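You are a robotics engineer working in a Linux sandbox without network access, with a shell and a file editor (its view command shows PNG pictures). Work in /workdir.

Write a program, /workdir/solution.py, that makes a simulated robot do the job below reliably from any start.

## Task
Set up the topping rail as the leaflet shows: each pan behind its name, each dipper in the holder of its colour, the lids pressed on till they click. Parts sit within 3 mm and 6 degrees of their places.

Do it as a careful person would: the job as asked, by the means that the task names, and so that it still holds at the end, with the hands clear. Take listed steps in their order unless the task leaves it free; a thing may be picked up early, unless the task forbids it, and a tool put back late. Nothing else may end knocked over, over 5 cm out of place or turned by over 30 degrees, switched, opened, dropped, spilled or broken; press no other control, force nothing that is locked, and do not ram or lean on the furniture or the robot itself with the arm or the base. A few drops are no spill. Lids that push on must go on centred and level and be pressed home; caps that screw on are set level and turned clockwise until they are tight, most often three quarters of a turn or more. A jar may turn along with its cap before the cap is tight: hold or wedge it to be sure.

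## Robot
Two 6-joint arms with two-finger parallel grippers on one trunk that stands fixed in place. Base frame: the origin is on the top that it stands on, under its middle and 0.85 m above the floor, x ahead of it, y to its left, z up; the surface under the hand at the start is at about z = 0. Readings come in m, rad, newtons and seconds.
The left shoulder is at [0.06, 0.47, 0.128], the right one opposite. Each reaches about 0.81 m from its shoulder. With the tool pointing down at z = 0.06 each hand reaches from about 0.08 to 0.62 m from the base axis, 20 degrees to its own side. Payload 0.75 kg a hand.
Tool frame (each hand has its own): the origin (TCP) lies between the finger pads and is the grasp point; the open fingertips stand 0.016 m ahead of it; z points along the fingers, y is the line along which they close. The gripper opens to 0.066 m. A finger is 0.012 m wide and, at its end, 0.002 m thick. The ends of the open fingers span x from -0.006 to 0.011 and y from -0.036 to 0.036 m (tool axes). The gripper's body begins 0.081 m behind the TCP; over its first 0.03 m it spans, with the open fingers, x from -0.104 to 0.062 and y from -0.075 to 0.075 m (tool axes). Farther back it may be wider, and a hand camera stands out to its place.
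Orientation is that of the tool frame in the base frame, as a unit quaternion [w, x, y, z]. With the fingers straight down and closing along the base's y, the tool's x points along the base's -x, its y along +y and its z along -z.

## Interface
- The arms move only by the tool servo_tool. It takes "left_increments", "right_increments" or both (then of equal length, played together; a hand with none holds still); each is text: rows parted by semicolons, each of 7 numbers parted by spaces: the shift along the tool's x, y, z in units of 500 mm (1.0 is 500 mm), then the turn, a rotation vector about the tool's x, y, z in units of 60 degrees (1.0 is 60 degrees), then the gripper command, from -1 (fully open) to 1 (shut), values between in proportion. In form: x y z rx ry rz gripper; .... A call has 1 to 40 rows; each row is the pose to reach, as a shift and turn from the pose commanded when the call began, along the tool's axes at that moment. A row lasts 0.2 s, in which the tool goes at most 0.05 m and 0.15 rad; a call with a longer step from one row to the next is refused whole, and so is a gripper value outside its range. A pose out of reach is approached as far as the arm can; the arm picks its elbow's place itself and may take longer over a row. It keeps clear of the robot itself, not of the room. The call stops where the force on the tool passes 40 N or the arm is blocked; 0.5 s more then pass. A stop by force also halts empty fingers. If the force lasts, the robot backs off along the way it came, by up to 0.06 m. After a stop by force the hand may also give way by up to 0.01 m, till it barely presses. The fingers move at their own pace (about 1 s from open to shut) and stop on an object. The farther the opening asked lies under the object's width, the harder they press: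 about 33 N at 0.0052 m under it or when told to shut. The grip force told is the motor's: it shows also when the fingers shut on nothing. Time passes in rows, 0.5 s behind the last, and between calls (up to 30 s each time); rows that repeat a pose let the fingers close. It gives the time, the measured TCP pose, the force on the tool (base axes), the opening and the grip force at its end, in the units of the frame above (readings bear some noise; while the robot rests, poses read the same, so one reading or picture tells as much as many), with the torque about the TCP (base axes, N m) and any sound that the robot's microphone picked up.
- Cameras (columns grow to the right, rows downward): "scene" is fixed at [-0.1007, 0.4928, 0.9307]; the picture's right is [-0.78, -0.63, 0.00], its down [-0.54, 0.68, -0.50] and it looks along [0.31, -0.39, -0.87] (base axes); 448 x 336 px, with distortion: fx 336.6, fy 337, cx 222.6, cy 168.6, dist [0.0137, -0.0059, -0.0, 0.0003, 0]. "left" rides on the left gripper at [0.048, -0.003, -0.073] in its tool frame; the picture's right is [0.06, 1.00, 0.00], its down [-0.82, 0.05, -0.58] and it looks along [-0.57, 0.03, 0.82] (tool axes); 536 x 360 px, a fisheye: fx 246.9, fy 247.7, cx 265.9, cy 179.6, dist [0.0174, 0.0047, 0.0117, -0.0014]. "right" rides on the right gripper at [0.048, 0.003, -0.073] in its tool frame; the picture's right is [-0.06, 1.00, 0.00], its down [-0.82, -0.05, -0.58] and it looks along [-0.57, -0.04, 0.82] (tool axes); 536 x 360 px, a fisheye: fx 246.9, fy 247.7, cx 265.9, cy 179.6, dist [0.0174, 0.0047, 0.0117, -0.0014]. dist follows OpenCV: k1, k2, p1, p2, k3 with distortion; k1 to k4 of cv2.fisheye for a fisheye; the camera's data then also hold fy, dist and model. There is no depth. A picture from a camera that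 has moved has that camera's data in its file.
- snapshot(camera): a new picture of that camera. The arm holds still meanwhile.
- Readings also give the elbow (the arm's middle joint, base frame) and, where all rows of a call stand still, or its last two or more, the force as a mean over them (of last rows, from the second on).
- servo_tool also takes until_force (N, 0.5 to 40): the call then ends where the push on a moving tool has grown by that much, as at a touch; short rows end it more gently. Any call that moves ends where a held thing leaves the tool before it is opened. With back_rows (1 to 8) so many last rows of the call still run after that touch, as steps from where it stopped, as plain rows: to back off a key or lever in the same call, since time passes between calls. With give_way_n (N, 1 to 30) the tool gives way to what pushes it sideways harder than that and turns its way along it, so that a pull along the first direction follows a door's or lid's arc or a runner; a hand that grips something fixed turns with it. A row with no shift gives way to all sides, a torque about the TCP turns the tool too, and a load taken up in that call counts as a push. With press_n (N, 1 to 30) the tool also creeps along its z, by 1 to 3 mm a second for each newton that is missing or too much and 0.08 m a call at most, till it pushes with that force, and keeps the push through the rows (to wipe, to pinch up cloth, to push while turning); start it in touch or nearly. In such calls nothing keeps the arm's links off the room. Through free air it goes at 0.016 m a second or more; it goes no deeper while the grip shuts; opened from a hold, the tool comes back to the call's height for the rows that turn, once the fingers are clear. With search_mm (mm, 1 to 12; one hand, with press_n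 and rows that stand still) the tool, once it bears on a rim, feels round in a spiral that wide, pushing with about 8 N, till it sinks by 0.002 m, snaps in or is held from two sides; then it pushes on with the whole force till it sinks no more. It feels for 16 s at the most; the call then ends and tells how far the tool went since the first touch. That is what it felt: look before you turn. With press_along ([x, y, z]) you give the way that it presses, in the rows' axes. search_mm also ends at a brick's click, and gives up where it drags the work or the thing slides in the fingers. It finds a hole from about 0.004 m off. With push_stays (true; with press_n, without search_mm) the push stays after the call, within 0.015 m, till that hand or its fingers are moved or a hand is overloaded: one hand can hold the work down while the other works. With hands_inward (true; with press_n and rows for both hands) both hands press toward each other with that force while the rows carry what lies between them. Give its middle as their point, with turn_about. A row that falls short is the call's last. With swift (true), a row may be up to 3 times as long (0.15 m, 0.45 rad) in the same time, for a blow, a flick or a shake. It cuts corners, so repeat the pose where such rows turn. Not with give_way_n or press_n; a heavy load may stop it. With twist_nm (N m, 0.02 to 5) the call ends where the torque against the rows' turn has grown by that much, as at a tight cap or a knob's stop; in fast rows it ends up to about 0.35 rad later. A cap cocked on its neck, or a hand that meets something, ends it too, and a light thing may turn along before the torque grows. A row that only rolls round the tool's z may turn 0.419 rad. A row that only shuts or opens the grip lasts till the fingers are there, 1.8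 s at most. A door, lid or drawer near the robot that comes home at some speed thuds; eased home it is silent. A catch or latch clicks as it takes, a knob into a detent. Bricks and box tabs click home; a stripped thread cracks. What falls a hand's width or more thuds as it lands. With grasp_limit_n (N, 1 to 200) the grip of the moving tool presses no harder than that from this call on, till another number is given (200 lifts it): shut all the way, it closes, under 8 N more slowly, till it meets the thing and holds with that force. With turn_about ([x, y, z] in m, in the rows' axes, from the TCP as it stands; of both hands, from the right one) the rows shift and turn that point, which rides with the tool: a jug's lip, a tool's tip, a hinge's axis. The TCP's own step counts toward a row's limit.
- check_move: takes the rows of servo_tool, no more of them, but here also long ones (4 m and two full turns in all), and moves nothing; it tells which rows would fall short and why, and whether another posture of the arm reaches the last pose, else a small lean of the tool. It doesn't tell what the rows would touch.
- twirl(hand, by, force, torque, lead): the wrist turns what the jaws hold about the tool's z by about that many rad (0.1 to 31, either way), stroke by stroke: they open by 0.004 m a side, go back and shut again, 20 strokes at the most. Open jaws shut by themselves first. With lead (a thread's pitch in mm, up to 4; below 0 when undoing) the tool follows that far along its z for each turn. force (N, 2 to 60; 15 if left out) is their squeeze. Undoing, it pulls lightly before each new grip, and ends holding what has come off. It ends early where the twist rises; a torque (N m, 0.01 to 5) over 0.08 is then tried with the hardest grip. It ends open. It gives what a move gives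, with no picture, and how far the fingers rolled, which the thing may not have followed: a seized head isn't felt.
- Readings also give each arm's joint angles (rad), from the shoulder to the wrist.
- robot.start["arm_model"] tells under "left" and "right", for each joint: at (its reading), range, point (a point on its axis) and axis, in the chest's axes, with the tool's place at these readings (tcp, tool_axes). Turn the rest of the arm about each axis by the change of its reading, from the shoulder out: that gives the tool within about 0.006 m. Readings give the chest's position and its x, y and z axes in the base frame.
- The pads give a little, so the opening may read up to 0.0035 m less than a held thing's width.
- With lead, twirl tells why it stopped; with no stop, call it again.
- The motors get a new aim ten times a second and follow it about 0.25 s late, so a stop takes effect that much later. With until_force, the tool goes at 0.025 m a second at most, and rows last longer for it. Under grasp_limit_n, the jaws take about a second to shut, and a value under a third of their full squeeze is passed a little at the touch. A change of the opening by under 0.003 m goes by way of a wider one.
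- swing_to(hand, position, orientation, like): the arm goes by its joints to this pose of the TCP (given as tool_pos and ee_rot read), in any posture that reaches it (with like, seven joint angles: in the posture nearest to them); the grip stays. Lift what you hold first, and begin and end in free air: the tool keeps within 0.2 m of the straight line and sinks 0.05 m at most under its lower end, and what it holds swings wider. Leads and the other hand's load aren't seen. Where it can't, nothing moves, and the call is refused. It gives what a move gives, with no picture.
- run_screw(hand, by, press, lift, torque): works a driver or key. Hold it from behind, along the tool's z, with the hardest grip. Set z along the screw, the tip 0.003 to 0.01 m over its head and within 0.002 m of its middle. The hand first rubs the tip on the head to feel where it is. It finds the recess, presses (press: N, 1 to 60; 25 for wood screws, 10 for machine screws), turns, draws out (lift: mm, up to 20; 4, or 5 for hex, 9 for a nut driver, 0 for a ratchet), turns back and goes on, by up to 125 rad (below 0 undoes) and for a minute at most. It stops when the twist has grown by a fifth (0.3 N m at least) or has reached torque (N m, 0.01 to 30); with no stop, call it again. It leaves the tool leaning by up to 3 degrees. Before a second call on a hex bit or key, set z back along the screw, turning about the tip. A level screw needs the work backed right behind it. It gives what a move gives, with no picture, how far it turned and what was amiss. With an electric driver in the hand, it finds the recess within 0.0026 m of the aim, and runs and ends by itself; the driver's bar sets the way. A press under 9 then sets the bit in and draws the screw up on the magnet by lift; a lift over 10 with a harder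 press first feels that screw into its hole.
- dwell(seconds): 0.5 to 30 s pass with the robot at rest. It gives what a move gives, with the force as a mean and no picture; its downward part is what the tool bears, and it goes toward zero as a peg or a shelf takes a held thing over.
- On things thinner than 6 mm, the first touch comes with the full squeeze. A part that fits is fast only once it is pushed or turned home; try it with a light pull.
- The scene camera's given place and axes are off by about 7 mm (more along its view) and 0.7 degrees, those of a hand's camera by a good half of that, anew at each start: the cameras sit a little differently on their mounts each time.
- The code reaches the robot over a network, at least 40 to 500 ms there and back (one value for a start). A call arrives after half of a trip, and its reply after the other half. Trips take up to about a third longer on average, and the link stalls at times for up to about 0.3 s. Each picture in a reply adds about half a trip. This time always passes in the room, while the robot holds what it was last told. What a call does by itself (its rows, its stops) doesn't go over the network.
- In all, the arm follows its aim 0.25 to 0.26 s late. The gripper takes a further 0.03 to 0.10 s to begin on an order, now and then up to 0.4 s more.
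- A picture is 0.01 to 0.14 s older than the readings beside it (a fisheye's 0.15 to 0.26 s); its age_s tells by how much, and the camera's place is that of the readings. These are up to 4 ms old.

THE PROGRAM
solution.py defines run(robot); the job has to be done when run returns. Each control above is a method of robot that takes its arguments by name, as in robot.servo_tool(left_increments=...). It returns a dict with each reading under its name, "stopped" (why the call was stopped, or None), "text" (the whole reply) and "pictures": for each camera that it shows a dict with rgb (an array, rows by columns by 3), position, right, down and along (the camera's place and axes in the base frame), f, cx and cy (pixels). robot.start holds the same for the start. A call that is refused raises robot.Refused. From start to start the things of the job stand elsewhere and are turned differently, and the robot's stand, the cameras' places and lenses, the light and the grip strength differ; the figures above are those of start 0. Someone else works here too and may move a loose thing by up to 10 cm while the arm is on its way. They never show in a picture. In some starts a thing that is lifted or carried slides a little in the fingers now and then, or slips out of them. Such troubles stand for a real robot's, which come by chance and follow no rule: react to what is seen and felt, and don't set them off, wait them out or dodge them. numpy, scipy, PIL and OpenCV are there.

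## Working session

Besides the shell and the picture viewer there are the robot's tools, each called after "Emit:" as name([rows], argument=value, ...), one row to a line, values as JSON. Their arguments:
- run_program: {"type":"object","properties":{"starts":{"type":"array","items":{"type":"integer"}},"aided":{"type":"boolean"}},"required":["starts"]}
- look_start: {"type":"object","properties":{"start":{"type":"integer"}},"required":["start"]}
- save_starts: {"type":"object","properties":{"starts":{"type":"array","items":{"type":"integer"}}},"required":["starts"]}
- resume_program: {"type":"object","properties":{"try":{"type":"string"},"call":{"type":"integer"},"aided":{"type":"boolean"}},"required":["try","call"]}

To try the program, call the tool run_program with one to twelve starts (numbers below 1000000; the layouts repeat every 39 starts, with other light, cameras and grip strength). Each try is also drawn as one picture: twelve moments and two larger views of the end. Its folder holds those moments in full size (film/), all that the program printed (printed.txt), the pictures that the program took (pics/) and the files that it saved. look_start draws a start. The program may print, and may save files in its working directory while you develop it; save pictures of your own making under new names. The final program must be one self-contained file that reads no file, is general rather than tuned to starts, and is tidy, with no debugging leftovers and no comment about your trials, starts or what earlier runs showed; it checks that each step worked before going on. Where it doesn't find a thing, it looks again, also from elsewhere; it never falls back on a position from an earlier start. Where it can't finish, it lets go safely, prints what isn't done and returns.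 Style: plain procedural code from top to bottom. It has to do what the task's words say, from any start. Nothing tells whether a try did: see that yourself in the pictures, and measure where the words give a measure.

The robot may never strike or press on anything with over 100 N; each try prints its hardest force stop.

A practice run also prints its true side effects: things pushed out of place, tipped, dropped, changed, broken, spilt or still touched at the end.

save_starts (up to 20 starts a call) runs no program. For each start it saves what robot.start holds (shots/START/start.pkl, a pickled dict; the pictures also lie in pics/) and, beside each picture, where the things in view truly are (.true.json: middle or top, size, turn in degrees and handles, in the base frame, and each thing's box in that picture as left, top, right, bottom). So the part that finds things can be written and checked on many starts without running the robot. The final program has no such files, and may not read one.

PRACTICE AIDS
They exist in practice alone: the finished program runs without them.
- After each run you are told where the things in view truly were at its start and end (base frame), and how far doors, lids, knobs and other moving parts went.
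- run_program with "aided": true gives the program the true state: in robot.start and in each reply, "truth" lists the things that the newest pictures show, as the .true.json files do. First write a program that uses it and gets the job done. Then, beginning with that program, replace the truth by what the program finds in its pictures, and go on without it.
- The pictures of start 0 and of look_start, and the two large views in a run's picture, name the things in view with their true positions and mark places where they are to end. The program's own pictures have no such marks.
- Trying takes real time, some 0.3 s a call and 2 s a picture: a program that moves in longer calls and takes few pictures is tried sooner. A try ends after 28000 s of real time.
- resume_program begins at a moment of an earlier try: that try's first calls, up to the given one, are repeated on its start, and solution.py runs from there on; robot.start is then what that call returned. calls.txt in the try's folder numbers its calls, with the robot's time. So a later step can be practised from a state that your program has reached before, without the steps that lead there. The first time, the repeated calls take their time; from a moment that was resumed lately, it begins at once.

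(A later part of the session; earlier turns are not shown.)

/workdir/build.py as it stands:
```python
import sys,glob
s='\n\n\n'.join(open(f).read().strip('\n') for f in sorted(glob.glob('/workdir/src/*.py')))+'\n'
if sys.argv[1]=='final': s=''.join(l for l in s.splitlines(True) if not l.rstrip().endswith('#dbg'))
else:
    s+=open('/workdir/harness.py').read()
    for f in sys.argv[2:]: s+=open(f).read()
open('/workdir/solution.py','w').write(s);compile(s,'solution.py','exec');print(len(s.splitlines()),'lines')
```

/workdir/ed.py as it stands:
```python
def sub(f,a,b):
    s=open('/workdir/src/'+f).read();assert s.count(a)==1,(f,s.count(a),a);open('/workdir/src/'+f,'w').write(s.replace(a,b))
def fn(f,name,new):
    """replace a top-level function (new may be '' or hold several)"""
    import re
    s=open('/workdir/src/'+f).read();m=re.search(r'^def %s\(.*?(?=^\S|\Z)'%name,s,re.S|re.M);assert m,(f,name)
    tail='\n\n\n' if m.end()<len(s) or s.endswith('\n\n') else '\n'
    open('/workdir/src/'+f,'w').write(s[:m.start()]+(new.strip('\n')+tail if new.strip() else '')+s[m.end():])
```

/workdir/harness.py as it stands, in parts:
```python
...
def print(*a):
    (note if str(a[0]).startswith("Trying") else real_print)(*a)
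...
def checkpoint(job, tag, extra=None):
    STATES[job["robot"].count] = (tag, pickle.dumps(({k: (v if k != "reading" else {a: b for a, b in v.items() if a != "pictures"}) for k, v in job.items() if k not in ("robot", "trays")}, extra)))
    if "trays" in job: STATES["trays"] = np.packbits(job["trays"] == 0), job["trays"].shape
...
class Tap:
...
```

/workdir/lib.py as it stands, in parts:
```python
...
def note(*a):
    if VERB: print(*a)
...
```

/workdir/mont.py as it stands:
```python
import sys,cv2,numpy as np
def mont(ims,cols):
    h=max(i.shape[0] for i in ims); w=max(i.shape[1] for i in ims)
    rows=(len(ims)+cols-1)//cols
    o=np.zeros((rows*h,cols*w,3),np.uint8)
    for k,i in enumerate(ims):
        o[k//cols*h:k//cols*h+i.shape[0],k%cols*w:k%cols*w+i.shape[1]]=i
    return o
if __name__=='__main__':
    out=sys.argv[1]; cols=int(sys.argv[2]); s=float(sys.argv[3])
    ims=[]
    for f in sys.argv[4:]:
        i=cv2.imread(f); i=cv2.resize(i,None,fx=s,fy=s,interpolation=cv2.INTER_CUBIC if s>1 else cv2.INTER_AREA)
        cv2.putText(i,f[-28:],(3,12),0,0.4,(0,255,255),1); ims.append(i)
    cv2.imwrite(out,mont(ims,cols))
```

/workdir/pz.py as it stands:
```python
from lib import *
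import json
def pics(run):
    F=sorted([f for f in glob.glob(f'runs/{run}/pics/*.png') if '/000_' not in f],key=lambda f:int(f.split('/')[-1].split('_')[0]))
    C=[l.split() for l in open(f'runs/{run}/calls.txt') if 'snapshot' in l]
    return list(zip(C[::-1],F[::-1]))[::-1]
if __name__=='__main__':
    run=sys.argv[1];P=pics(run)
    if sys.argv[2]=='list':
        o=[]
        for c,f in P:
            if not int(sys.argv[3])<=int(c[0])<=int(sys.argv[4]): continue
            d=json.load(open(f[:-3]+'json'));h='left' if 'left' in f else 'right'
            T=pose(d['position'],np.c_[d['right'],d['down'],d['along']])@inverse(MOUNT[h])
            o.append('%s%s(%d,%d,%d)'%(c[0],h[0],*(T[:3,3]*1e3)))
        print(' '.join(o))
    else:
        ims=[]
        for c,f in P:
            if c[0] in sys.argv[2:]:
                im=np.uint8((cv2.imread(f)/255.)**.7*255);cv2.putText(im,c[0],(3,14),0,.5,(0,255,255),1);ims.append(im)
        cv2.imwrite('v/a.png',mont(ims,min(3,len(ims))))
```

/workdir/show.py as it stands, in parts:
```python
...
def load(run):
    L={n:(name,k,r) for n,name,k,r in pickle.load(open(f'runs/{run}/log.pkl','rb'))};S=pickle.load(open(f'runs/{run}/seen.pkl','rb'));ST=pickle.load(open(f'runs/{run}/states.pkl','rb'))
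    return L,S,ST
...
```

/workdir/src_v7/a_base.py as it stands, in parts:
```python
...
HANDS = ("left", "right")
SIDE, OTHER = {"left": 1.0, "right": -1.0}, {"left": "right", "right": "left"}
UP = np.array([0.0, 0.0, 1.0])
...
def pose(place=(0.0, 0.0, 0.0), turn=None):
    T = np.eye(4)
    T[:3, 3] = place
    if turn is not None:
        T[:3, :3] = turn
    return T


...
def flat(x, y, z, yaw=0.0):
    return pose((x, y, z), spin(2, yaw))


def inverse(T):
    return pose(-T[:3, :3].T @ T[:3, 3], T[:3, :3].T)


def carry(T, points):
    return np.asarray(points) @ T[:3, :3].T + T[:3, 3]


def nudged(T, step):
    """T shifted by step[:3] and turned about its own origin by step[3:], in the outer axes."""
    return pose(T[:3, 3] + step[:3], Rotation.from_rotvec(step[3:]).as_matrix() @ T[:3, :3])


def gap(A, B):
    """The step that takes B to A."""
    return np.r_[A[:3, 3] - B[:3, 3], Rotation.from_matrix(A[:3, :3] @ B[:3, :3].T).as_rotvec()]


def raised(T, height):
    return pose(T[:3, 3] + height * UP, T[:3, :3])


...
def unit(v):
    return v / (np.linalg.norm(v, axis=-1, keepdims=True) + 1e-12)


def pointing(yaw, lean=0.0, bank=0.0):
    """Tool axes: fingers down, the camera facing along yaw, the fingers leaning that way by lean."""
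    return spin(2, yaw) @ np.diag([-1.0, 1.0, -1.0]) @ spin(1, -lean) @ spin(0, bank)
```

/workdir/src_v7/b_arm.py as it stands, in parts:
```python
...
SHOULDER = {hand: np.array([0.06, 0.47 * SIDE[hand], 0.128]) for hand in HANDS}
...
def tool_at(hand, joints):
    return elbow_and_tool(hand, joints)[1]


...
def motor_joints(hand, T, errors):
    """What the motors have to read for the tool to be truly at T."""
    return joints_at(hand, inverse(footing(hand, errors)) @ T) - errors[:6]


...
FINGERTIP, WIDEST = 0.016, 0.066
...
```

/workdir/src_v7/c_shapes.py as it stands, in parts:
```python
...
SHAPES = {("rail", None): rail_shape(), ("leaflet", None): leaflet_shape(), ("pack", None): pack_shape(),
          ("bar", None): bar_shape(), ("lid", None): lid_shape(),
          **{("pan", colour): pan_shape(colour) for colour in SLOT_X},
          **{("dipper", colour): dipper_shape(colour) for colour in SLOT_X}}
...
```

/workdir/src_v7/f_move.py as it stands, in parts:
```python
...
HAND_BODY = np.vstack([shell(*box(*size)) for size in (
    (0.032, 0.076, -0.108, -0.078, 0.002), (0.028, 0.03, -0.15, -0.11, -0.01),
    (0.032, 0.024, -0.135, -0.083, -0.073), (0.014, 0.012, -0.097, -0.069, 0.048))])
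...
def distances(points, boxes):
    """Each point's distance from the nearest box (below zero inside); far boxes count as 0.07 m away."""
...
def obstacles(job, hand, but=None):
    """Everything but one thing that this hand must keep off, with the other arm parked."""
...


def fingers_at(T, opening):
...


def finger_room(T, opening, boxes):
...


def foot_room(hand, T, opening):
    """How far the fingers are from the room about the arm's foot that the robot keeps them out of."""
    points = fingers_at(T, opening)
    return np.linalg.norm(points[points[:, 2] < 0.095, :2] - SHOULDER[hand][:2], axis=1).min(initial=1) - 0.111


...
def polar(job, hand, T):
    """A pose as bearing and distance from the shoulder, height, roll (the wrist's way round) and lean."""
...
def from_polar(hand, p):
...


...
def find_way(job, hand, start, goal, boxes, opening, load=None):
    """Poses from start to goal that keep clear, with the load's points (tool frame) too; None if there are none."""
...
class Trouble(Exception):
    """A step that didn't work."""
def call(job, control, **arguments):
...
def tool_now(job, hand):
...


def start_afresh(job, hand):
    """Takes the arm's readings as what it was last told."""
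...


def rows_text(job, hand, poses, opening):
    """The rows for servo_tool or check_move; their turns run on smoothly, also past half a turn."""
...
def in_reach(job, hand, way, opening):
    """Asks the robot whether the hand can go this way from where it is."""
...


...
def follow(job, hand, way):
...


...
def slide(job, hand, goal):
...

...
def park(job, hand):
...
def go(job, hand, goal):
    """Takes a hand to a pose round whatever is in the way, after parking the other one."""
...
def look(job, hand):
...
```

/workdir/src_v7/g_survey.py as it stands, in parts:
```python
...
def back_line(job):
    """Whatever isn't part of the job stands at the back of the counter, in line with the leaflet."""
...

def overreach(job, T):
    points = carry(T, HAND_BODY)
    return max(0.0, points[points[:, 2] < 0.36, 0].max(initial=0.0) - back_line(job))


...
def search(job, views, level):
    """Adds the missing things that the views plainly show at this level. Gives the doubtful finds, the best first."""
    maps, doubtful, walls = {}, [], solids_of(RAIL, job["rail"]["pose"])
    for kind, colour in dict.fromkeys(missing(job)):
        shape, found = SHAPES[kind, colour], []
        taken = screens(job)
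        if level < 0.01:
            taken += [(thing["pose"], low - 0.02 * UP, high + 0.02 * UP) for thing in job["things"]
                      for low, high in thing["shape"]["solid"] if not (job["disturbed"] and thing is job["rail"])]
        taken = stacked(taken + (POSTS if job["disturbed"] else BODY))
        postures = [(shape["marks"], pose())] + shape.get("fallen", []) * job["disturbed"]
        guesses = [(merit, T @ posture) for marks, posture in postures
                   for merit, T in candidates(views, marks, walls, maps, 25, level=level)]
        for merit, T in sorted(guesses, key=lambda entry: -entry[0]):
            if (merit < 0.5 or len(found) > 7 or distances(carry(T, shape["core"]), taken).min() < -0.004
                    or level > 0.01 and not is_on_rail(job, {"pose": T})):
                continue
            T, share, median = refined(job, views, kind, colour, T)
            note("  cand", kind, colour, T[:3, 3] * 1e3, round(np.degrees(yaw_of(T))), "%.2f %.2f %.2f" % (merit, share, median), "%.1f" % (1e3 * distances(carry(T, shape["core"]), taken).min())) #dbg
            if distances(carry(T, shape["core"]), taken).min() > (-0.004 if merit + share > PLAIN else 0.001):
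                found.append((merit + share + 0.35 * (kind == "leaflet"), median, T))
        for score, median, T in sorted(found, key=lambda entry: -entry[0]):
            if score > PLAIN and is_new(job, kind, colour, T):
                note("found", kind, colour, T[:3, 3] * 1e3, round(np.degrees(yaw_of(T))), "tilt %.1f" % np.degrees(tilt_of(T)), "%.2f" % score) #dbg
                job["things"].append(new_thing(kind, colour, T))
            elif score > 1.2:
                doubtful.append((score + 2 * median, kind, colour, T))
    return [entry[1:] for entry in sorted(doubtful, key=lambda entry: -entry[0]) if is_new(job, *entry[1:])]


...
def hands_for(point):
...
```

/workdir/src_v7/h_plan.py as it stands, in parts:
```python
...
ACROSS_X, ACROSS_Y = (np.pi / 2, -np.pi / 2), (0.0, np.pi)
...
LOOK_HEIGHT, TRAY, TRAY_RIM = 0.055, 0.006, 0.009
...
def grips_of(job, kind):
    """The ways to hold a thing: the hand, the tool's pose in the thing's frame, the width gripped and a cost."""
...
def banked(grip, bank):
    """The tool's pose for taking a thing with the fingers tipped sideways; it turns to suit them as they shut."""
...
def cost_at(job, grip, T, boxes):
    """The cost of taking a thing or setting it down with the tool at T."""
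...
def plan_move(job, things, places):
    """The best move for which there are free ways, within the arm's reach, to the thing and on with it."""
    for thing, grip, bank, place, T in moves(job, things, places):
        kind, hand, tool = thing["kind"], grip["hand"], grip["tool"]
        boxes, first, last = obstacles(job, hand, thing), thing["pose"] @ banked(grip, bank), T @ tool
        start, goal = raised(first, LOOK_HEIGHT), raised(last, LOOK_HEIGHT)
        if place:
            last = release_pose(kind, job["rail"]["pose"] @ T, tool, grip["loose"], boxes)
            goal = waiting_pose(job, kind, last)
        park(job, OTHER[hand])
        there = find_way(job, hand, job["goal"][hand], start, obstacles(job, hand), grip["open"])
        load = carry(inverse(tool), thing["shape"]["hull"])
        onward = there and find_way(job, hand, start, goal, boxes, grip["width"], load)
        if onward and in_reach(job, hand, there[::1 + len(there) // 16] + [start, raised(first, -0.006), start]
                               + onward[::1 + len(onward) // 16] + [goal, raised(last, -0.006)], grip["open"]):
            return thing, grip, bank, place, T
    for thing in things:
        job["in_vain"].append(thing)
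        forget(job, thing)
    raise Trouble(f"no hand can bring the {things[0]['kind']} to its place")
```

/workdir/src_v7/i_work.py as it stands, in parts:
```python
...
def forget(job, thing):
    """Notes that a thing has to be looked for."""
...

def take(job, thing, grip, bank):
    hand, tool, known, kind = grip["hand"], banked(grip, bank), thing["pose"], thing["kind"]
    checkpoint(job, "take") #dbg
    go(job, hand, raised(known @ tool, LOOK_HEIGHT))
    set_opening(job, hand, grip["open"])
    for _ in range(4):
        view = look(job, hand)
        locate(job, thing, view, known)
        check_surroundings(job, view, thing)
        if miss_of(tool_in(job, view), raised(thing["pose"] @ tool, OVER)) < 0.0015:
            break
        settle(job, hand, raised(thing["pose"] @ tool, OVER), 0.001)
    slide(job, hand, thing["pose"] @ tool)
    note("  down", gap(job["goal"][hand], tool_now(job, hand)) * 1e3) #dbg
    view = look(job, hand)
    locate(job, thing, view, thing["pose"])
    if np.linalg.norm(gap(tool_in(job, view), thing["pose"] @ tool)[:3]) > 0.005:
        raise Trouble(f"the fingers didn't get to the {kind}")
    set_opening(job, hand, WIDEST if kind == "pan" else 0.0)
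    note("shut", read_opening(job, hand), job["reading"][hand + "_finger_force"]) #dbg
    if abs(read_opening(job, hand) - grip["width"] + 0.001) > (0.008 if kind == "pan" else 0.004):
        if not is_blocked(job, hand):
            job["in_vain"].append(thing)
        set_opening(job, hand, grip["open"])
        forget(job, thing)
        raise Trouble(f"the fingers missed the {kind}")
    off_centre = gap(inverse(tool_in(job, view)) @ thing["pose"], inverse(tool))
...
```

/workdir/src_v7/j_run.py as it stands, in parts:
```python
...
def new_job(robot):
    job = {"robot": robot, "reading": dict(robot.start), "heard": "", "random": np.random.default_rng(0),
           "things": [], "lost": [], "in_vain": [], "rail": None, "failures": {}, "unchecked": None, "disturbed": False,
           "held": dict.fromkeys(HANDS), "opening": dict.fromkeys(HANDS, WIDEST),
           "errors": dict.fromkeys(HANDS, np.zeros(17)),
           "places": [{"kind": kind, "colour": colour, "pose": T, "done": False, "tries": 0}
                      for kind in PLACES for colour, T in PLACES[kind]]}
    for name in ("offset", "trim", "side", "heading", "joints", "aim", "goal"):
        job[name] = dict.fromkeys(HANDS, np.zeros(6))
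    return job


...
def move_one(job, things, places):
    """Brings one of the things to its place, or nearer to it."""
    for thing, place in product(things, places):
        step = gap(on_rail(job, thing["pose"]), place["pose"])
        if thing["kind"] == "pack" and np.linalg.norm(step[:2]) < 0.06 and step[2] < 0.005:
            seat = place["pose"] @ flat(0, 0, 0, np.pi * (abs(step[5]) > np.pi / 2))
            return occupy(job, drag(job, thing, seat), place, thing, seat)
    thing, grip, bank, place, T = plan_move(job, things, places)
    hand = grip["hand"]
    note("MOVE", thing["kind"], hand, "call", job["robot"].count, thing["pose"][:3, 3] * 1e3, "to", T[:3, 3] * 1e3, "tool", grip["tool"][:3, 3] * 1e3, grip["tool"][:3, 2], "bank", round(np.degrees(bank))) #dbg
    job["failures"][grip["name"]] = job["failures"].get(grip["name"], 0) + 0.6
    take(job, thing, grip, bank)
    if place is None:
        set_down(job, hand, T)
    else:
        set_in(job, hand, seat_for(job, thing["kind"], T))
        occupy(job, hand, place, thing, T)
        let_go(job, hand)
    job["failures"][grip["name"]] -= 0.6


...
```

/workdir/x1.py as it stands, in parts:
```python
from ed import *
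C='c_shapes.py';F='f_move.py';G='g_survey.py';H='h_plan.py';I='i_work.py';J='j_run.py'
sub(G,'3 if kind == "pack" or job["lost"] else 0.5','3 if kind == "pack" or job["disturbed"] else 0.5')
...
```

```bash
cd /workdir && export OMP_NUM_THREADS=1 OPENBLAS_NUM_THREADS=1 && python - <<'E'
from ed import *
fn('f_move.py','foot_room','''
def foot_room(job, hand, T):
    """How far the hand is from the room about the arm's foot that the robot keeps it out of, as if it were wide open."""
    read = tool_at(hand, motor_joints(hand, T, job["errors"][hand]))
    x, y, z = np.vstack([fingers_at(read, WIDEST), carry(read, HAND_BODY)]).T
    return np.maximum(np.hypot(x - SHOULDER[hand][0], y - SHOULDER[hand][1]) - 0.108, z - 0.09).min()
''')
sub('h_plan.py','foot_room(hand, T, opening)','foot_room(job, hand, T)')
s=open('src/h_plan.py').read()
s=s.rstrip('\n')+'''


def is_cramped(job, thing):
    """Whether a bar or an ice pack lies so close to an arm's foot that the hand has no room to take it."""
    hand = hands_for(thing["pose"][:3, 3])[0]
    return "length" in thing["shape"] and all(foot_room(job, hand, thing["pose"] @ grip["tool"]) < 0.008
                                              for grip in grips_of(job, thing["kind"]))


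def pulls(job, thing):
    """Ways to hook an open finger behind a thing's end and pull it off the arm's foot: cost, grip and shift."""
    known, along, corner = thing["pose"], thing["shape"]["length"], thing["shape"]["solid"][0][1]
    hand = hands_for(known[:3, 3])[0]
    out = np.cross(UP, along) * np.sign(carry(inverse(known), SHOULDER[hand]) @ np.cross(along, UP))
    before, after = ({hand: obstacles(job, hand, but)} for but in (None, thing))
    for end, swing, yaw, lean, space in product((-along, along), (0.0, 0.25, 0.5), ACROSS_X,
                                                np.radians(range(-48, 49, 12)), (0.003, 0.006, 0.009)):
        way = unit(out - swing * end)
        hook = end * (corner - 0.011) - out * (corner + space) + (0.004 + 0.006 * abs(np.sin(lean))) * UP
        tips = pose(hook + WIDEST / 2 * way, pointing(np.arctan2(way[1], way[0]) + yaw, lean))
        grip = {"hand": hand, "tool": tips @ pose((-0.0025, 0, -FINGERTIP)), "open": WIDEST}
        shift = pose((0.035 + space) * way)
        if foot_room(job, hand, known @ grip["tool"]) > 0:
            yield (cost_at(job, grip, known @ grip["tool"], before) + lean ** 2 + swing
                   + cost_at(job, grip, known @ shift @ grip["tool"], after)), grip, shift


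def plan_pull(job, thing):
    """The best pull that is within the arm's reach, as its grip and shift; None if there is none."""
    for cost, grip, shift in sorted(pulls(job, thing), key=lambda pull: pull[0])[:20]:
        hand, low = grip["hand"], thing["pose"] @ grip["tool"]
        start, nearer = raised(low, LOOK_HEIGHT), thing["pose"] @ pose(-0.15 * shift[:3, 3]) @ grip["tool"]
        park(job, OTHER[hand])
        there = cost < np.inf and find_way(job, hand, job["goal"][hand], start, obstacles(job, hand), WIDEST)
        note("pull", cost, foot_room(job, hand, low) * 1e3, low[:3, 3] * 1e3, low[:3, 2], bool(there)) #dbg
        if there and in_reach(job, hand, there[::1 + len(there) // 30] + [start, nearer], WIDEST):
            return grip, shift
    return None
'''
open('src/h_plan.py','w').write(s)
sub('i_work.py','''def take(job, thing, grip, bank):
    hand, tool, known, kind = grip["hand"], banked(grip, bank), thing["pose"], thing["kind"]
    checkpoint(job, "take") #dbg
    go(job, hand, raised(known @ tool, LOOK_HEIGHT))
''','''def reach_for(job, thing, grip, tool):
    """Brings the open fingers down to a pose (given in the thing's frame), by sight. Gives the last view."""
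    hand, known = grip["hand"], thing["pose"]
    go(job, hand, raised(known @ tool, LOOK_HEIGHT))
''')
sub('i_work.py','''        raise Trouble(f"the fingers didn't get to the {kind}")
''','''        raise Trouble(f"the fingers didn't get to the {thing['kind']}")
    return view


def pull_clear(job, thing, grip, shift):
    """Pulls a thing's end over the counter with one finger. It then has to be looked for again."""
    reach_for(job, thing, grip, grip["tool"])
    slide(job, grip["hand"], thing["pose"] @ shift @ grip["tool"])
    eased_off = thing["pose"] @ pose(0.85 * shift[:3, 3]) @ grip["tool"]
    forget(job, thing)
    follow(job, grip["hand"], [eased_off, eased_off, raised(eased_off, LOOK_HEIGHT)])


def take(job, thing, grip, bank):
    hand, tool, known, kind = grip["hand"], banked(grip, bank), thing["pose"], thing["kind"]
    checkpoint(job, "take") #dbg
    view = reach_for(job, thing, grip, tool)
''')
sub('j_run.py','''    thing, grip, bank, place, T = plan_move(job, things, places)
''','''    for thing in things:
        pull = job["pulls"] < 5 and is_cramped(job, thing) and plan_pull(job, thing)
        if pull:
            job["pulls"] += 1
            return pull_clear(job, thing, *pull)
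    thing, grip, bank, place, T = plan_move(job, things, places)
''')
sub('j_run.py','''"things": [], "lost": [], "in_vain": [], "rail": None, "failures": {}, "unchecked": None, "disturbed": False,
           "held"''','''"things": [], "lost": [], "in_vain": [], "rail": None, "failures": {}, "unchecked": None, "disturbed": False,
           "pulls": 0, "held"''')
sub('g_survey.py','''            if (merit < 0.5 or len(found) > 7 or distances(carry(T, shape["core"]), taken).min() < -0.004
''','''            if (merit < (0.85 if in_back_corner(job, T) else 0.5) or len(found) > 7
                    or distances(carry(T, shape["core"]), taken).min() < -0.004
''')
sub('g_survey.py','''def overreach(job, T):''','''def in_back_corner(job, T):
    """Whether a pose lies among the counter's other things, whose edges can pass for a part."""
    return T[0, 3] > back_line(job) + 0.02 and abs(T[1, 3]) > 0.44


def overreach(job, T):''')
E
cat > y14.py <<'E'
from lib import *
job=new_job(type('R',(),{'start':{}}));job.update(pickle.load(open('j223.pkl','rb')))
for t in job["things"]: t["shape"] = SHAPES[t["kind"], t["colour"]]
for t in job['things']:
    if t['kind'] in('bar','pack'): print(t['kind'],t['pose'][:3,3],is_cramped(job,t))
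bar=job['things'][-1];t0=time.time()
L=sorted(pulls(job,bar),key=lambda p:p[0]);print(len(L),time.time()-t0)
for c,g,s in L[:20]:
    T=bar['pose']@g['tool'];print('%.2f'%c,T[:3,3]*1e3,T[:3,2],T[:3,0],s[:3,3]*1e3,'%.1f'%(foot_room(job,'right',T)*1e3),'%.1f'%(finger_room(T,WIDEST,obstacles(job,'right'))*1e3))
E
python y14.py
```

```text
pack [0.27 0.23 0.01] False
pack [0.04 0.2  0.  ] False
bar [ 0.21 -0.37  0.  ] False
bar [ 0.07 -0.34  0.  ] True
59 0.6712789535522461
2.35 [  20.56 -319.19   22.6 ] [ 0.71 -0.24 -0.67] [-0.63  0.21 -0.75] [39.78 -9.94 -0.  ] 6.5 4.4
2.61 [  19.43 -318.81   20.58] [ 0.56 -0.19 -0.81] [ 0.76 -0.26  0.59] [39.78 -9.94 -0.  ] 4.3 4.3
2.73 [  12.4  -317.04   22.56] [ 0.74 -0.06 -0.67] [-0.66  0.05 -0.75] [38. -0. -0.] 4.6 3.3
2.90 [  30.46 -321.64   23.57] [ 0.51 -0.3  -0.81] [-0.69  0.42 -0.59] [ 36.67 -18.34  -0.  ] 5.3 2.3
2.92 [  27.01 -319.56   20.62] [ 0.51 -0.3  -0.81] [ 0.69 -0.42  0.59] [ 36.67 -18.34  -0.  ] 5.4 2.0
2.96 [  28.04 -320.18   22.64] [ 0.64 -0.38 -0.67] [-0.57  0.34 -0.75] [ 36.67 -18.34  -0.  ] 6.3 2.3
3.03 [  20.33 -322.18   22.6 ] [ 0.71 -0.24 -0.67] [-0.63  0.21 -0.75] [ 42.69 -10.67  -0.  ] 3.7 5.5
3.16 [  12.16 -320.04   22.56] [ 0.74 -0.06 -0.67] [-0.66  0.05 -0.75] [41. -0. -0.] 2.2 5.5
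3.19 [  19.19 -321.8    20.57] [ 0.56 -0.19 -0.81] [ 0.76 -0.26  0.59] [ 42.69 -10.67  -0.  ] 1.8 5.5
3.23 [  26.78 -322.55   20.61] [ 0.51 -0.3  -0.81] [ 0.69 -0.42  0.59] [ 39.35 -19.68  -0.  ] 2.6 5.0
3.26 [  30.23 -324.63   23.57] [ 0.51 -0.3  -0.81] [-0.69  0.42 -0.59] [ 39.35 -19.68  -0.  ] 2.5 5.0
3.32 [  27.8  -323.17   22.64] [ 0.64 -0.38 -0.67] [-0.57  0.34 -0.75] [ 39.35 -19.68  -0.  ] 3.5 5.3
3.34 [  23.25 -320.09   23.54] [ 0.56 -0.19 -0.81] [-0.76  0.26 -0.59] [39.78 -9.94 -0.  ] 1.3 4.5
3.45 [  11.2  -316.95   20.53] [ 0.59 -0.05 -0.81] [ 0.8  -0.06  0.59] [38. -0. -0.] 0.5 3.3
inf [ 124.49 -325.76   23.15] [-0.74  0.06 -0.67] [ 0.67 -0.05 -0.74] [38.  0. -0.] 4.3 3.3
inf [ 124.26 -328.75   23.15] [-0.74  0.06 -0.67] [ 0.67 -0.05 -0.74] [41.  0. -0.] 1.8 0.6
inf [ 127.85 -326.02   19.45] [-0.74  0.06 -0.67] [-0.67  0.05  0.74] [38.  0. -0.] 6.2 3.3
inf [ 127.61 -329.01   19.45] [-0.74  0.06 -0.67] [-0.67  0.05  0.74] [41.  0. -0.] 3.7 0.5
inf [ 127.38 -332.     19.45] [-0.74  0.06 -0.67] [-0.67  0.05  0.74] [44.  0. -0.] 1.3 -2.5
inf [ 113.52 -324.1    24.01] [-0.58 -0.1  -0.81] [ 0.8   0.13 -0.58] [36.87  9.22 -0.  ] 3.1 1.5
```

```bash
cd /workdir && export OMP_NUM_THREADS=1 OPENBLAS_NUM_THREADS=1 && cat > y15.py <<'E'
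def allpulls(job, thing):
    known, along, corner = thing["pose"], thing["shape"]["length"], thing["shape"]["solid"][0][1]
    hand = hands_for(known[:3, 3])[0]
    out = np.cross(UP, along) * np.sign(carry(inverse(known), SHOULDER[hand]) @ np.cross(along, UP))
    before, after = ({hand: obstacles(job, hand, but)} for but in (None, thing))
    for end, swing, yaw, lean, bank, space in product((-along, along), (0.0, 0.3, 0.6, 1.0, 1.5), ACROSS_X, np.radians(range(-60, 61, 12)), (0, 0.15), (0.002, 0.004, 0.007)):
        way = unit(out - swing * end)
        hook = end * (corner - 0.009) - out * (corner + space) + (0.004 + 0.006 * abs(np.sin(lean)) + bank * 0.025) * UP
        axes = Rotation.from_rotvec(bank * np.cross(UP, way)).as_matrix() @ pointing(np.arctan2(way[1], way[0]) + yaw, lean)
        y = axes[:, 1] * np.sign(axes[:, 1] @ way)
        grip = {"hand": hand, "tool": pose(hook + WIDEST / 2 * y, axes) @ pose((-0.0025, 0, -FINGERTIP)), "open": WIDEST}
        if foot_room(job, hand, known @ grip["tool"]) > 0:
            c = cost_at(job, grip, known @ grip["tool"], before)
            if c < np.inf: yield c, grip, (end @ along, swing, yaw, np.degrees(lean), bank, space * 1e3)
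E
cat > y14.py <<'E'
from lib import *
exec(open('y15.py').read())
job=new_job(type('R',(),{'start':{}}));job.update(pickle.load(open('j223.pkl','rb')))
for t in job["things"]: t["shape"] = SHAPES[t["kind"], t["colour"]]
bar=job['things'][-1];t0=time.time()
L=sorted(allpulls(job,bar),key=lambda p:-foot_room(job,'right',bar['pose']@p[1]['tool']));print(len(L),time.time()-t0)
for c,g,s in L[:20]:
    T=bar['pose']@g['tool'];print('%.2f'%c,np.array(s),T[:3,3]*1e3,T[:3,2],'%.1f'%(foot_room(job,'right',T)*1e3),'%.1f'%(finger_room(T,WIDEST,obstacles(job,'right'))*1e3))
E
python y14.py
cat > exp8.py <<'E'

def run(robot):
    tap = Tap(robot, 296)
    job = new_job(tap); job.update(pickle.load(open("/workdir/j223.pkl", "rb")))
    for t in job["things"]: t["shape"] = SHAPES[t["kind"], t["colour"]]
    for h in HANDS: start_afresh(job, h)
    hand, out = "right", []
    bar = [t for t in job["things"] if t["kind"] == "bar"][1]
    job["things"] = [t for t in job["things"] if t["kind"] != "bar" or t is bar]
    go(job, hand, pose((0.1, -0.25, 0.2), pointing(np.pi / 2)))
    def probe(T, opening, shifts, tag):
        u = unit((T[:3, 3] - SHOULDER[hand]) * [1, 1, 0])
        shifted = lambda s: pose(T[:3, 3] + s * u, T[:3, :3])
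        a, b = polar(job, hand, job["goal"][hand]), polar(job, hand, raised(shifted(shifts[0] + 0.03), 0.1))
        way = [from_polar(hand, p) for p in np.linspace(a, b, 5)[1:]] + [shifted(s) for s in shifts]
        motor = [tool_at(hand, motor_joints(hand, P, job["errors"][hand])) for P in way]
        out.append((tag, T, opening, shifts, motor[4:], call(job, "check_move", **rows_text(job, hand, motor, opening))["text"]))
    for c, g, s in allpulls(job, bar):
        probe(bar["pose"] @ g["tool"], WIDEST, np.r_[0.05, 0.03, np.arange(0.02, -0.0301, -0.002)], (s, c, foot_room(job, hand, bar["pose"] @ g["tool"])))
    pickle.dump(out, open("reach.pkl", "wb"))
    print(len(out))
E
python build.py dev y15.py exp8.py
```

```text
16 1.6332018375396729
1.08 [ 1.    0.3  -1.57 48.    0.    4.  ] [  20.33 -317.12   22.6 ] [ 0.7  -0.27 -0.67] 9.0 2.3
1.29 [  1.     0.3    1.57 -36.     0.     4.  ] [  19.21 -316.68   20.58] [ 0.55 -0.21 -0.81] 8.0 2.5
1.68 [ 1.    0.   -1.57 48.    0.    2.  ] [  10.48 -315.89   22.55] [ 0.74 -0.06 -0.67] 6.6 2.3
1.43 [ 1.    0.3  -1.57 48.    0.    7.  ] [  20.1  -320.11   22.6 ] [ 0.7  -0.27 -0.67] 6.3 5.1
1.74 [ 1.    0.6  -1.57 48.    0.    7.  ] [  28.51 -321.75   22.65] [ 0.61 -0.43 -0.67] 6.2 2.6
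1.64 [  1.     0.3    1.57 -36.     0.     7.  ] [  18.98 -319.67   20.57] [ 0.55 -0.21 -0.81] 5.4 5.1
2.01 [  1.     0.6    1.57 -36.     0.     7.  ] [  27.54 -321.05   20.62] [ 0.48 -0.34 -0.81] 5.2 2.4
2.00 [ 1.    0.6  -1.57 36.    0.    7.  ] [  30.82 -323.4    23.57] [ 0.48 -0.34 -0.81] 5.1 2.6
2.09 [ 1.    0.3  -1.57 36.    0.    4.  ] [  22.97 -318.14   23.53] [ 0.55 -0.21 -0.81] 5.0 2.2
1.79 [ 1.    0.   -1.57 48.    0.    4.  ] [  10.33 -317.89   22.55] [ 0.74 -0.06 -0.67] 5.0 4.3
2.36 [ 1.    0.   -1.57 48.    0.    7.  ] [  10.09 -320.88   22.55] [ 0.74 -0.06 -0.67] 2.6 5.5
2.37 [ 1.    0.3  -1.57 36.    0.    7.  ] [  22.74 -321.13   23.53] [ 0.55 -0.21 -0.81] 2.5 5.1
2.71 [  1.     0.     1.57 -36.     0.     2.  ] [   9.29 -315.8    20.52] [ 0.59 -0.05 -0.81] 2.5 2.3
2.97 [  1.     0.6    1.57 -24.     0.     7.  ] [  29.68 -322.58   21.67] [ 0.34 -0.24 -0.91] 1.4 2.5
2.81 [  1.     0.     1.57 -36.     0.     4.  ] [   9.13 -317.79   20.52] [ 0.59 -0.05 -0.81] 0.9 4.3
3.24 [ 1.    0.   -1.57 36.    0.    2.  ] [  13.3  -316.11   23.48] [ 0.59 -0.05 -0.81] 0.4 2.3
2188 lines
```

Emit:
resume_program(try="028_start223", call=296, aided=true)

```text
start 223: the program ran to its end; ended at 706 s after 18 calls; force stops 0; side effects: none; picture: runs/032_start223/film.png
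truly, at the start (base frame, m): topping rail middle [0.266, -0.049, 0.043], turned -21.0 degrees; tapioca pan middle [0.399, 0.196, 0.033], turned -82.0 degrees; dipper middle [0.219, -0.312, 0.064], turned -87.0 degrees; mango jelly pan middle [0.231, 0.32, 0.033], turned -86.0 degrees; dipper middle [0.281, -0.308, 0.064], turned -87.0 degrees; red bean pan middle [0.387, 0.325, 0.033], turned -83.0 degrees; dipper middle [0.157, -0.316, 0.064], turned -87.0 degrees; ice pack middle [0.266, 0.225, 0.017], turned -176.0 degrees; support bar middle [0.211, -0.37, 0.013], turned -87.0 degrees; ice pack middle [0.036, 0.2, 0.011], turned 122.0 degrees; support bar middle [0.066, -0.345, 0.007], turned -95.0 degrees; pan lid middle [0.368, -0.356, 0.02], turned -87.0 degrees; pan lid middle [0.376, -0.478, 0.02], turned -87.0 degrees; pan lid middle [0.237, -0.48, 0.02], turned 41.0 degrees; left topping tray middle [0.313, 0.258, 0.005], turned -84.0 degrees; topping rail leaflet middle [0.605, -0.058, 0.133], turned -93.0 degrees
truly, at the end (base frame, m): topping rail middle [0.266, -0.049, 0.043], turned -21.0 degrees; tapioca pan middle [0.399, 0.196, 0.033], turned -82.0 degrees; dipper middle [0.219, -0.312, 0.064], turned -87.0 degrees; mango jelly pan middle [0.231, 0.32, 0.033], turned -86.0 degrees; dipper middle [0.281, -0.308, 0.064], turned -87.0 degrees; red bean pan middle [0.387, 0.325, 0.033], turned -83.0 degrees; dipper middle [0.157, -0.316, 0.064], turned -87.0 degrees; ice pack middle [0.217, -0.002, 0.017], turned -21.0 degrees; support bar middle [0.234, -0.007, 0.078], turned -20.0 degrees; ice pack middle [0.337, -0.045, 0.017], turned -20.0 degrees; support bar middle [0.066, -0.345, 0.007], turned -95.0 degrees; pan lid middle [0.368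, -0.356, 0.02], turned -87.0 degrees; pan lid middle [0.376, -0.478, 0.02], turned -87.0 degrees; pan lid middle [0.237, -0.48, 0.02], turned 41.0 degrees; water pitcher lid middle [0.566, 0.488, 0.288], turned -111.0 degrees; right topping tray middle [0.284, -0.411, 0.005], turned -87.0 degrees
16
```

```bash
cd /workdir && export OMP_NUM_THREADS=1 OPENBLAS_NUM_THREADS=1 && cat > y8.py <<'E'
from lib import *
import re
O=pickle.load(open(sys.argv[1]+'/reach.pkl','rb'))
for tag,T,op,shifts,motor,tx in O:
    m=re.search(r'short: rows? ([\d, ]+)\(row (\d+): ([^;]*); short by ([\d.]+) m',tx)
    k=int(m[2])-5 if m else len(shifts)-1
    edge=shifts[k]+(float(m[4]) if m else 0)
    print(np.array(tag[0]),'%.2f model %.1f oracle %.1f'%(tag[1],tag[2]*1e3,-edge*1e3),k,m[3] if m else '')
E
python y8.py runs/032_start223; python pz.py 028_start223 324 328; cp runs/028_start223/film/08_640s.png v/b.png
```

```text
[  1.     0.     1.57 -36.     0.     2.  ] 2.71 model 2.5 oracle -4.0 12 the arm would meet the robot's body
[  1.     0.     1.57 -36.     0.     4.  ] 2.81 model 0.9 oracle -5.0 11 the arm would meet the robot's body
[ 1.    0.   -1.57 36.    0.    2.  ] 3.24 model 0.4 oracle -5.0 11 the arm would meet the robot's body
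[ 1.    0.   -1.57 48.    0.    2.  ] 1.68 model 6.6 oracle 2.0 15 the arm would meet the robot's body
[ 1.    0.   -1.57 48.    0.    4.  ] 1.79 model 5.0 oracle -0.0 14 the arm would meet the robot's body
[ 1.    0.   -1.57 48.    0.    7.  ] 2.36 model 2.6 oracle -2.0 13 the arm would meet the robot's body
[  1.     0.3    1.57 -36.     0.     4.  ] 1.29 model 8.0 oracle 4.0 16 the arm would meet the robot's body
[  1.     0.3    1.57 -36.     0.     7.  ] 1.64 model 5.4 oracle 1.0 15 the arm would meet the robot's body
[ 1.    0.3  -1.57 36.    0.    4.  ] 2.09 model 5.0 oracle -0.0 14 the arm would meet the robot's body
[ 1.    0.3  -1.57 36.    0.    7.  ] 2.37 model 2.5 oracle -2.0 13 the arm would meet the robot's body
[ 1.    0.3  -1.57 48.    0.    4.  ] 1.08 model 9.0 oracle 7.0 17 the arm would meet the robot's body
[ 1.    0.3  -1.57 48.    0.    7.  ] 1.43 model 6.3 oracle 4.0 16 the arm would meet the robot's body
[  1.     0.6    1.57 -36.     0.     7.  ] 2.01 model 5.2 oracle 4.0 16 the arm would meet the robot's body
[  1.     0.6    1.57 -24.     0.     7.  ] 2.97 model 1.4 oracle -5.0 12 the arm would meet the robot's body
[ 1.    0.6  -1.57 36.    0.    7.  ] 2.00 model 5.1 oracle 3.0 16 the arm would meet the robot's body
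[ 1.    0.6  -1.57 48.    0.    7.  ] 1.74 model 6.2 oracle 8.0 18 the arm would meet the robot's body
```

View /workdir/v/a.png

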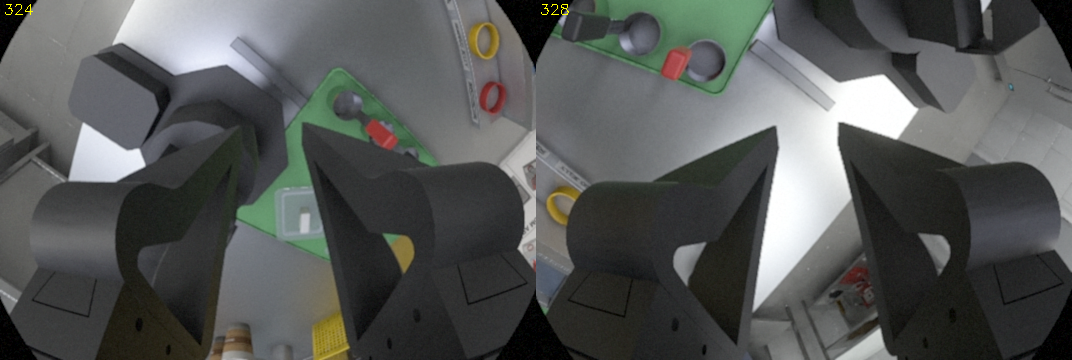

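```bash
cd /workdir && export OMP_NUM_THREADS=1 OPENBLAS_NUM_THREADS=1 && cat > exp8.py <<'E'

def run(robot):
    tap = Tap(robot, 296)
    job = new_job(tap); job.update({k: v for k, v in pickle.load(open("/workdir/j223.pkl", "rb")).items()})
    for t in job["things"]: t["shape"] = SHAPES[t["kind"], t["colour"]]
    for h in HANDS: start_afresh(job, h)
    hand = "right"
    bar = [t for t in job["things"] if t["kind"] == "bar"][1]
    job["things"] = [t for t in job["things"] if t["kind"] not in ("bar", "pack") or t is bar]
    try:
      for depth, y in ((0.003, 0.04), (0.006, 0.04), (0.002, 0.03)):
        options = []
        for yaw, lean in product(np.radians(range(0, 360, 15)), np.radians(range(-30, 31, 10))):
            tool = pose((0, y, 0.014 + 0.006 * abs(np.sin(lean))), pointing(yaw, lean)) @ pose((-0.0025, 0, -FINGERTIP))
            grip = {"hand": hand, "tool": tool, "open": 0.004}
            options.append((cost_at(job, grip, bar["pose"] @ tool, {hand: obstacles(job, hand, bar)}) + lean ** 2, yaw, lean, grip))
        c, yaw, lean, grip = min(options, key=lambda o: o[0])
        note("try", c, np.degrees([yaw, lean]), foot_room(job, hand, bar["pose"] @ grip["tool"]))
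        reach_for(job, bar, grip, raised(grip["tool"], 0.004))
        T = raised(bar["pose"] @ grip["tool"], -depth); slide(job, hand, T)
        note("pressed", gap(T, tool_now(job, hand)) * 1e3, job["reading"]["right_force"])
        for k in range(3):
            slide(job, hand, nudged(T, np.array([0, 0.008 * (k + 1), 0, 0, 0, 0])))
            v = look(job, hand)
            note("moved", gap(T, tool_now(job, hand)) * 1e3, job["reading"]["right_force"], [(t["centre"], t["yaw"]) for t in tap.log[-1][3].get("truth", []) if "bar" in t["name"]])
        slide(job, hand, raised(tool_now(job, hand), 0.06))
        look(job, hand)
        tr = [t for t in tap.log[-1][3].get("truth", []) if "bar" in t["name"] and t["centre"][2] < 0.02][0]
        note("after", tr["centre"], tr["yaw"])
        bar["pose"] = flat(*tr["centre"][:2], 0.001, np.radians(tr["yaw"] + 180))
    except Exception:
        note(traceback.format_exc())
E
python build.py dev exp8.py
```

```text
2185 lines
```

Emit:
resume_program(try="028_start223", call=296, aided=true)

```text
start 223: the program ran to its end; ended at 753 s after 32 calls; force stops 1, the hardest at 40 N; side effects: tr bar1 is still touched; picture: runs/033_start223/film.png
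truly, at the start (base frame, m): topping rail middle [0.266, -0.049, 0.043], turned -21.0 degrees; tapioca pan middle [0.399, 0.196, 0.033], turned -82.0 degrees; dipper middle [0.219, -0.312, 0.064], turned -87.0 degrees; mango jelly pan middle [0.231, 0.32, 0.033], turned -86.0 degrees; dipper middle [0.281, -0.308, 0.064], turned -87.0 degrees; red bean pan middle [0.387, 0.325, 0.033], turned -83.0 degrees; dipper middle [0.157, -0.316, 0.064], turned -87.0 degrees; ice pack middle [0.266, 0.225, 0.017], turned -176.0 degrees; support bar middle [0.211, -0.37, 0.013], turned -87.0 degrees; ice pack middle [0.036, 0.2, 0.011], turned 122.0 degrees; support bar middle [0.066, -0.345, 0.007], turned -95.0 degrees; pan lid middle [0.368, -0.356, 0.02], turned -87.0 degrees; pan lid middle [0.376, -0.478, 0.02], turned -87.0 degrees; pan lid middle [0.237, -0.48, 0.02], turned 41.0 degrees; left topping tray middle [0.313, 0.258, 0.005], turned -84.0 degrees; topping rail leaflet middle [0.605, -0.058, 0.133], turned -93.0 degrees
truly, at the end (base frame, m): topping rail middle [0.266, -0.049, 0.043], turned -21.0 degrees; tapioca pan middle [0.399, 0.196, 0.033], turned -82.0 degrees; dipper middle [0.219, -0.312, 0.064], turned -87.0 degrees; mango jelly pan middle [0.231, 0.32, 0.033], turned -86.0 degrees; dipper middle [0.281, -0.308, 0.064], turned -87.0 degrees; red bean pan middle [0.387, 0.325, 0.033], turned -83.0 degrees; dipper middle [0.157, -0.316, 0.064], turned -87.0 degrees; ice pack middle [0.217, -0.002, 0.017], turned -21.0 degrees; support bar middle [0.234, -0.007, 0.078], turned -20.0 degrees; ice pack middle [0.337, -0.045, 0.017], turned -20.0 degrees; support bar middle [0.065, -0.322, 0.008], turned -96.0 degrees; pan lid middle [0.368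, -0.356, 0.02], turned -87.0 degrees; pan lid middle [0.376, -0.478, 0.02], turned -87.0 degrees; pan lid middle [0.237, -0.48, 0.02], turned 41.0 degrees; right topping tray middle [0.284, -0.411, 0.005], turned -87.0 degrees; water pitcher lid middle [0.566, 0.488, 0.288], turned -111.0 degrees
```

```bash
cd /workdir && cut -c1-240 runs/033_start223/notes.txt
```

```text
try 0.030461741978670857 [ 15. -10.] 0.012096614020155952
locate bar 301 0.81 [ -0.1  -0.2   0.2   0.1  -0.5 -19. ] [  66.7 -344.6    2. ]
  settle 302 [ -4.4  -3.1   1.9 -11.2  14.2  -4.8] [ 9.4 -6.3 -2.2 20.2 16.2  3.1]
  settle 303 [-1.5  0.1  0.9  3.6  7.2 -3.7] [ 0.3 -5.3 -0.5  7.4  0.6 -0. ]
  settle 304 [-0.9 -0.6 -0.4  1.4  1.9  2.4] [ 4.5 -2.1  2.9  2.1 -2.6  0.9]
  settle 305 [ 0.1  0.3  0.8 -2.4 -3.2 -2.9] [ 1.2  1.5 -4.  -2.   5.5  5.3]
locate bar 306 0.78 [ -0.3  -0.5  -0.1   0.7   0.1 -18.6] [  66.5 -344.8    1.7]
  down [-0.   0.2  0.2 -0.5 -1.2 -1.3]
locate bar 308 0.78 [-0.5 -0.1  0.1 -1.7 -0.1 10.1] [  65.9 -344.9    1.8]
pressed [ 0.3 -0.1 -1.3  1.9  0.1  5.8] [1.6, -0.2, 12.5]
moved [ 0.6 -6.6 -1.8  1.4 -0.1  2.9] [-0.1, -10.7, 12.8] [([0.234, -0.007, 0.078], -20.0), ([0.065, -0.339, 0.008], -95.0)]
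moved [  0.6 -14.7  -1.5   1.3  -0.3   1.1] [-0.2, -12.6, 18.1] [([0.234, -0.007, 0.078], -20.0), ([0.065, -0.332, 0.008], -95.0)]
moved [  0.7 -22.7  -1.7  -0.    0.8   0.2] [0.5, -10.2, 10.2] [([0.234, -0.007, 0.078], -20.0), ([0.065, -0.324, 0.008], -95.0)]
after [0.065, -0.324, 0.007] -95.0
try 0.030461741978670857 [  0. -10.] 0.018320438962437013
locate bar 320 0.80 [  1.1   0.4   0.3   0.6  -1.4 -16.8] [  66.1 -323.6    1.3]
  settle 321 [-3.9 -2.9  1.7 -6.7 14.9 -5.2] [ 5.2 -9.5  1.4 18.8 12.6  0.1]
  settle 322 [-1.3  0.  -0.2 -1.5  3.6 -4. ] [ 2.2  2.1 -0.4  5.3 -0.9  3.3]
  settle 323 [ 0.2  0.1 -0.  -0.1 -0.3  0.6] [-0.6  0.5 -0.3 -0.5 -0.  -0.9]
locate bar 324 0.71 [  0.8   0.1   0.3   1.1  -2.  -17.4] [  65.8 -323.9    1.3]
  down [-0.1 -0.7 -0.1  0.4 -1.2  0.3]
locate bar 326 0.74 [ 0.1  0.2 -0.  -0.4  0.4 11.9] [  65.9 -323.7    1.3]
pressed [-0.4 -2.2 -4.3 -8.5 -1.   6.4] [0.4, -4.7, 33.1]
STOP 328 right stopped in row 3 (right hand): the force on the tool passed its limit at 40 N (the readings are from after the stop); the commanded pose is now the measured one []
Traceback (most recent call last):
  File "solution.py", line 2176, in run
    slide(job, hand, nudged(T, np.array([0, 0.008 * (k + 1), 0, 0, 0, 0])))
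    ~~~~~^^^^^^^^^^^^^^^^^^^^^^^^^^^^^^^^^^^^^^^^^^^^^^^^^^^^^^^^^^^^^^^^^^
  File "solution.py", line 879, in slide
    follow(job, hand, eased(job["goal"][hand], goal))
    ~~~~~~^^^^^^^^^^^^^^^^^^^^^^^^^^^^^^^^^^^^^^^^^^^
  File "solution.py", line 864, in follow
    drive(job, hand, [motor_joints(hand, T, job["errors"][hand]) for T in way], way[-1])
    ~~~~~^^^^^^^^^^^^^^^^^^^^^^^^^^^^^^^^^^^^^^^^^^^^^^^^^^^^^^^^^^^^^^^^^^^^^^^^^^^^^^^
  File "solution.py", line 860, in drive
    play(job, hand, aims)
    ~~~~^^^^^^^^^^^^^^^^^
  File "solution.py", line 841, in play
    raise Trouble(f"the {hand} arm was stopped: {reply['stopped'] or 'out of reach'}")
<run_path>.Trouble: the right arm was stopped: stopped in row 3 (right hand): the force on the tool passed its limit at 40 N (the readings are from after the stop); the commanded pose is now the measured one
```

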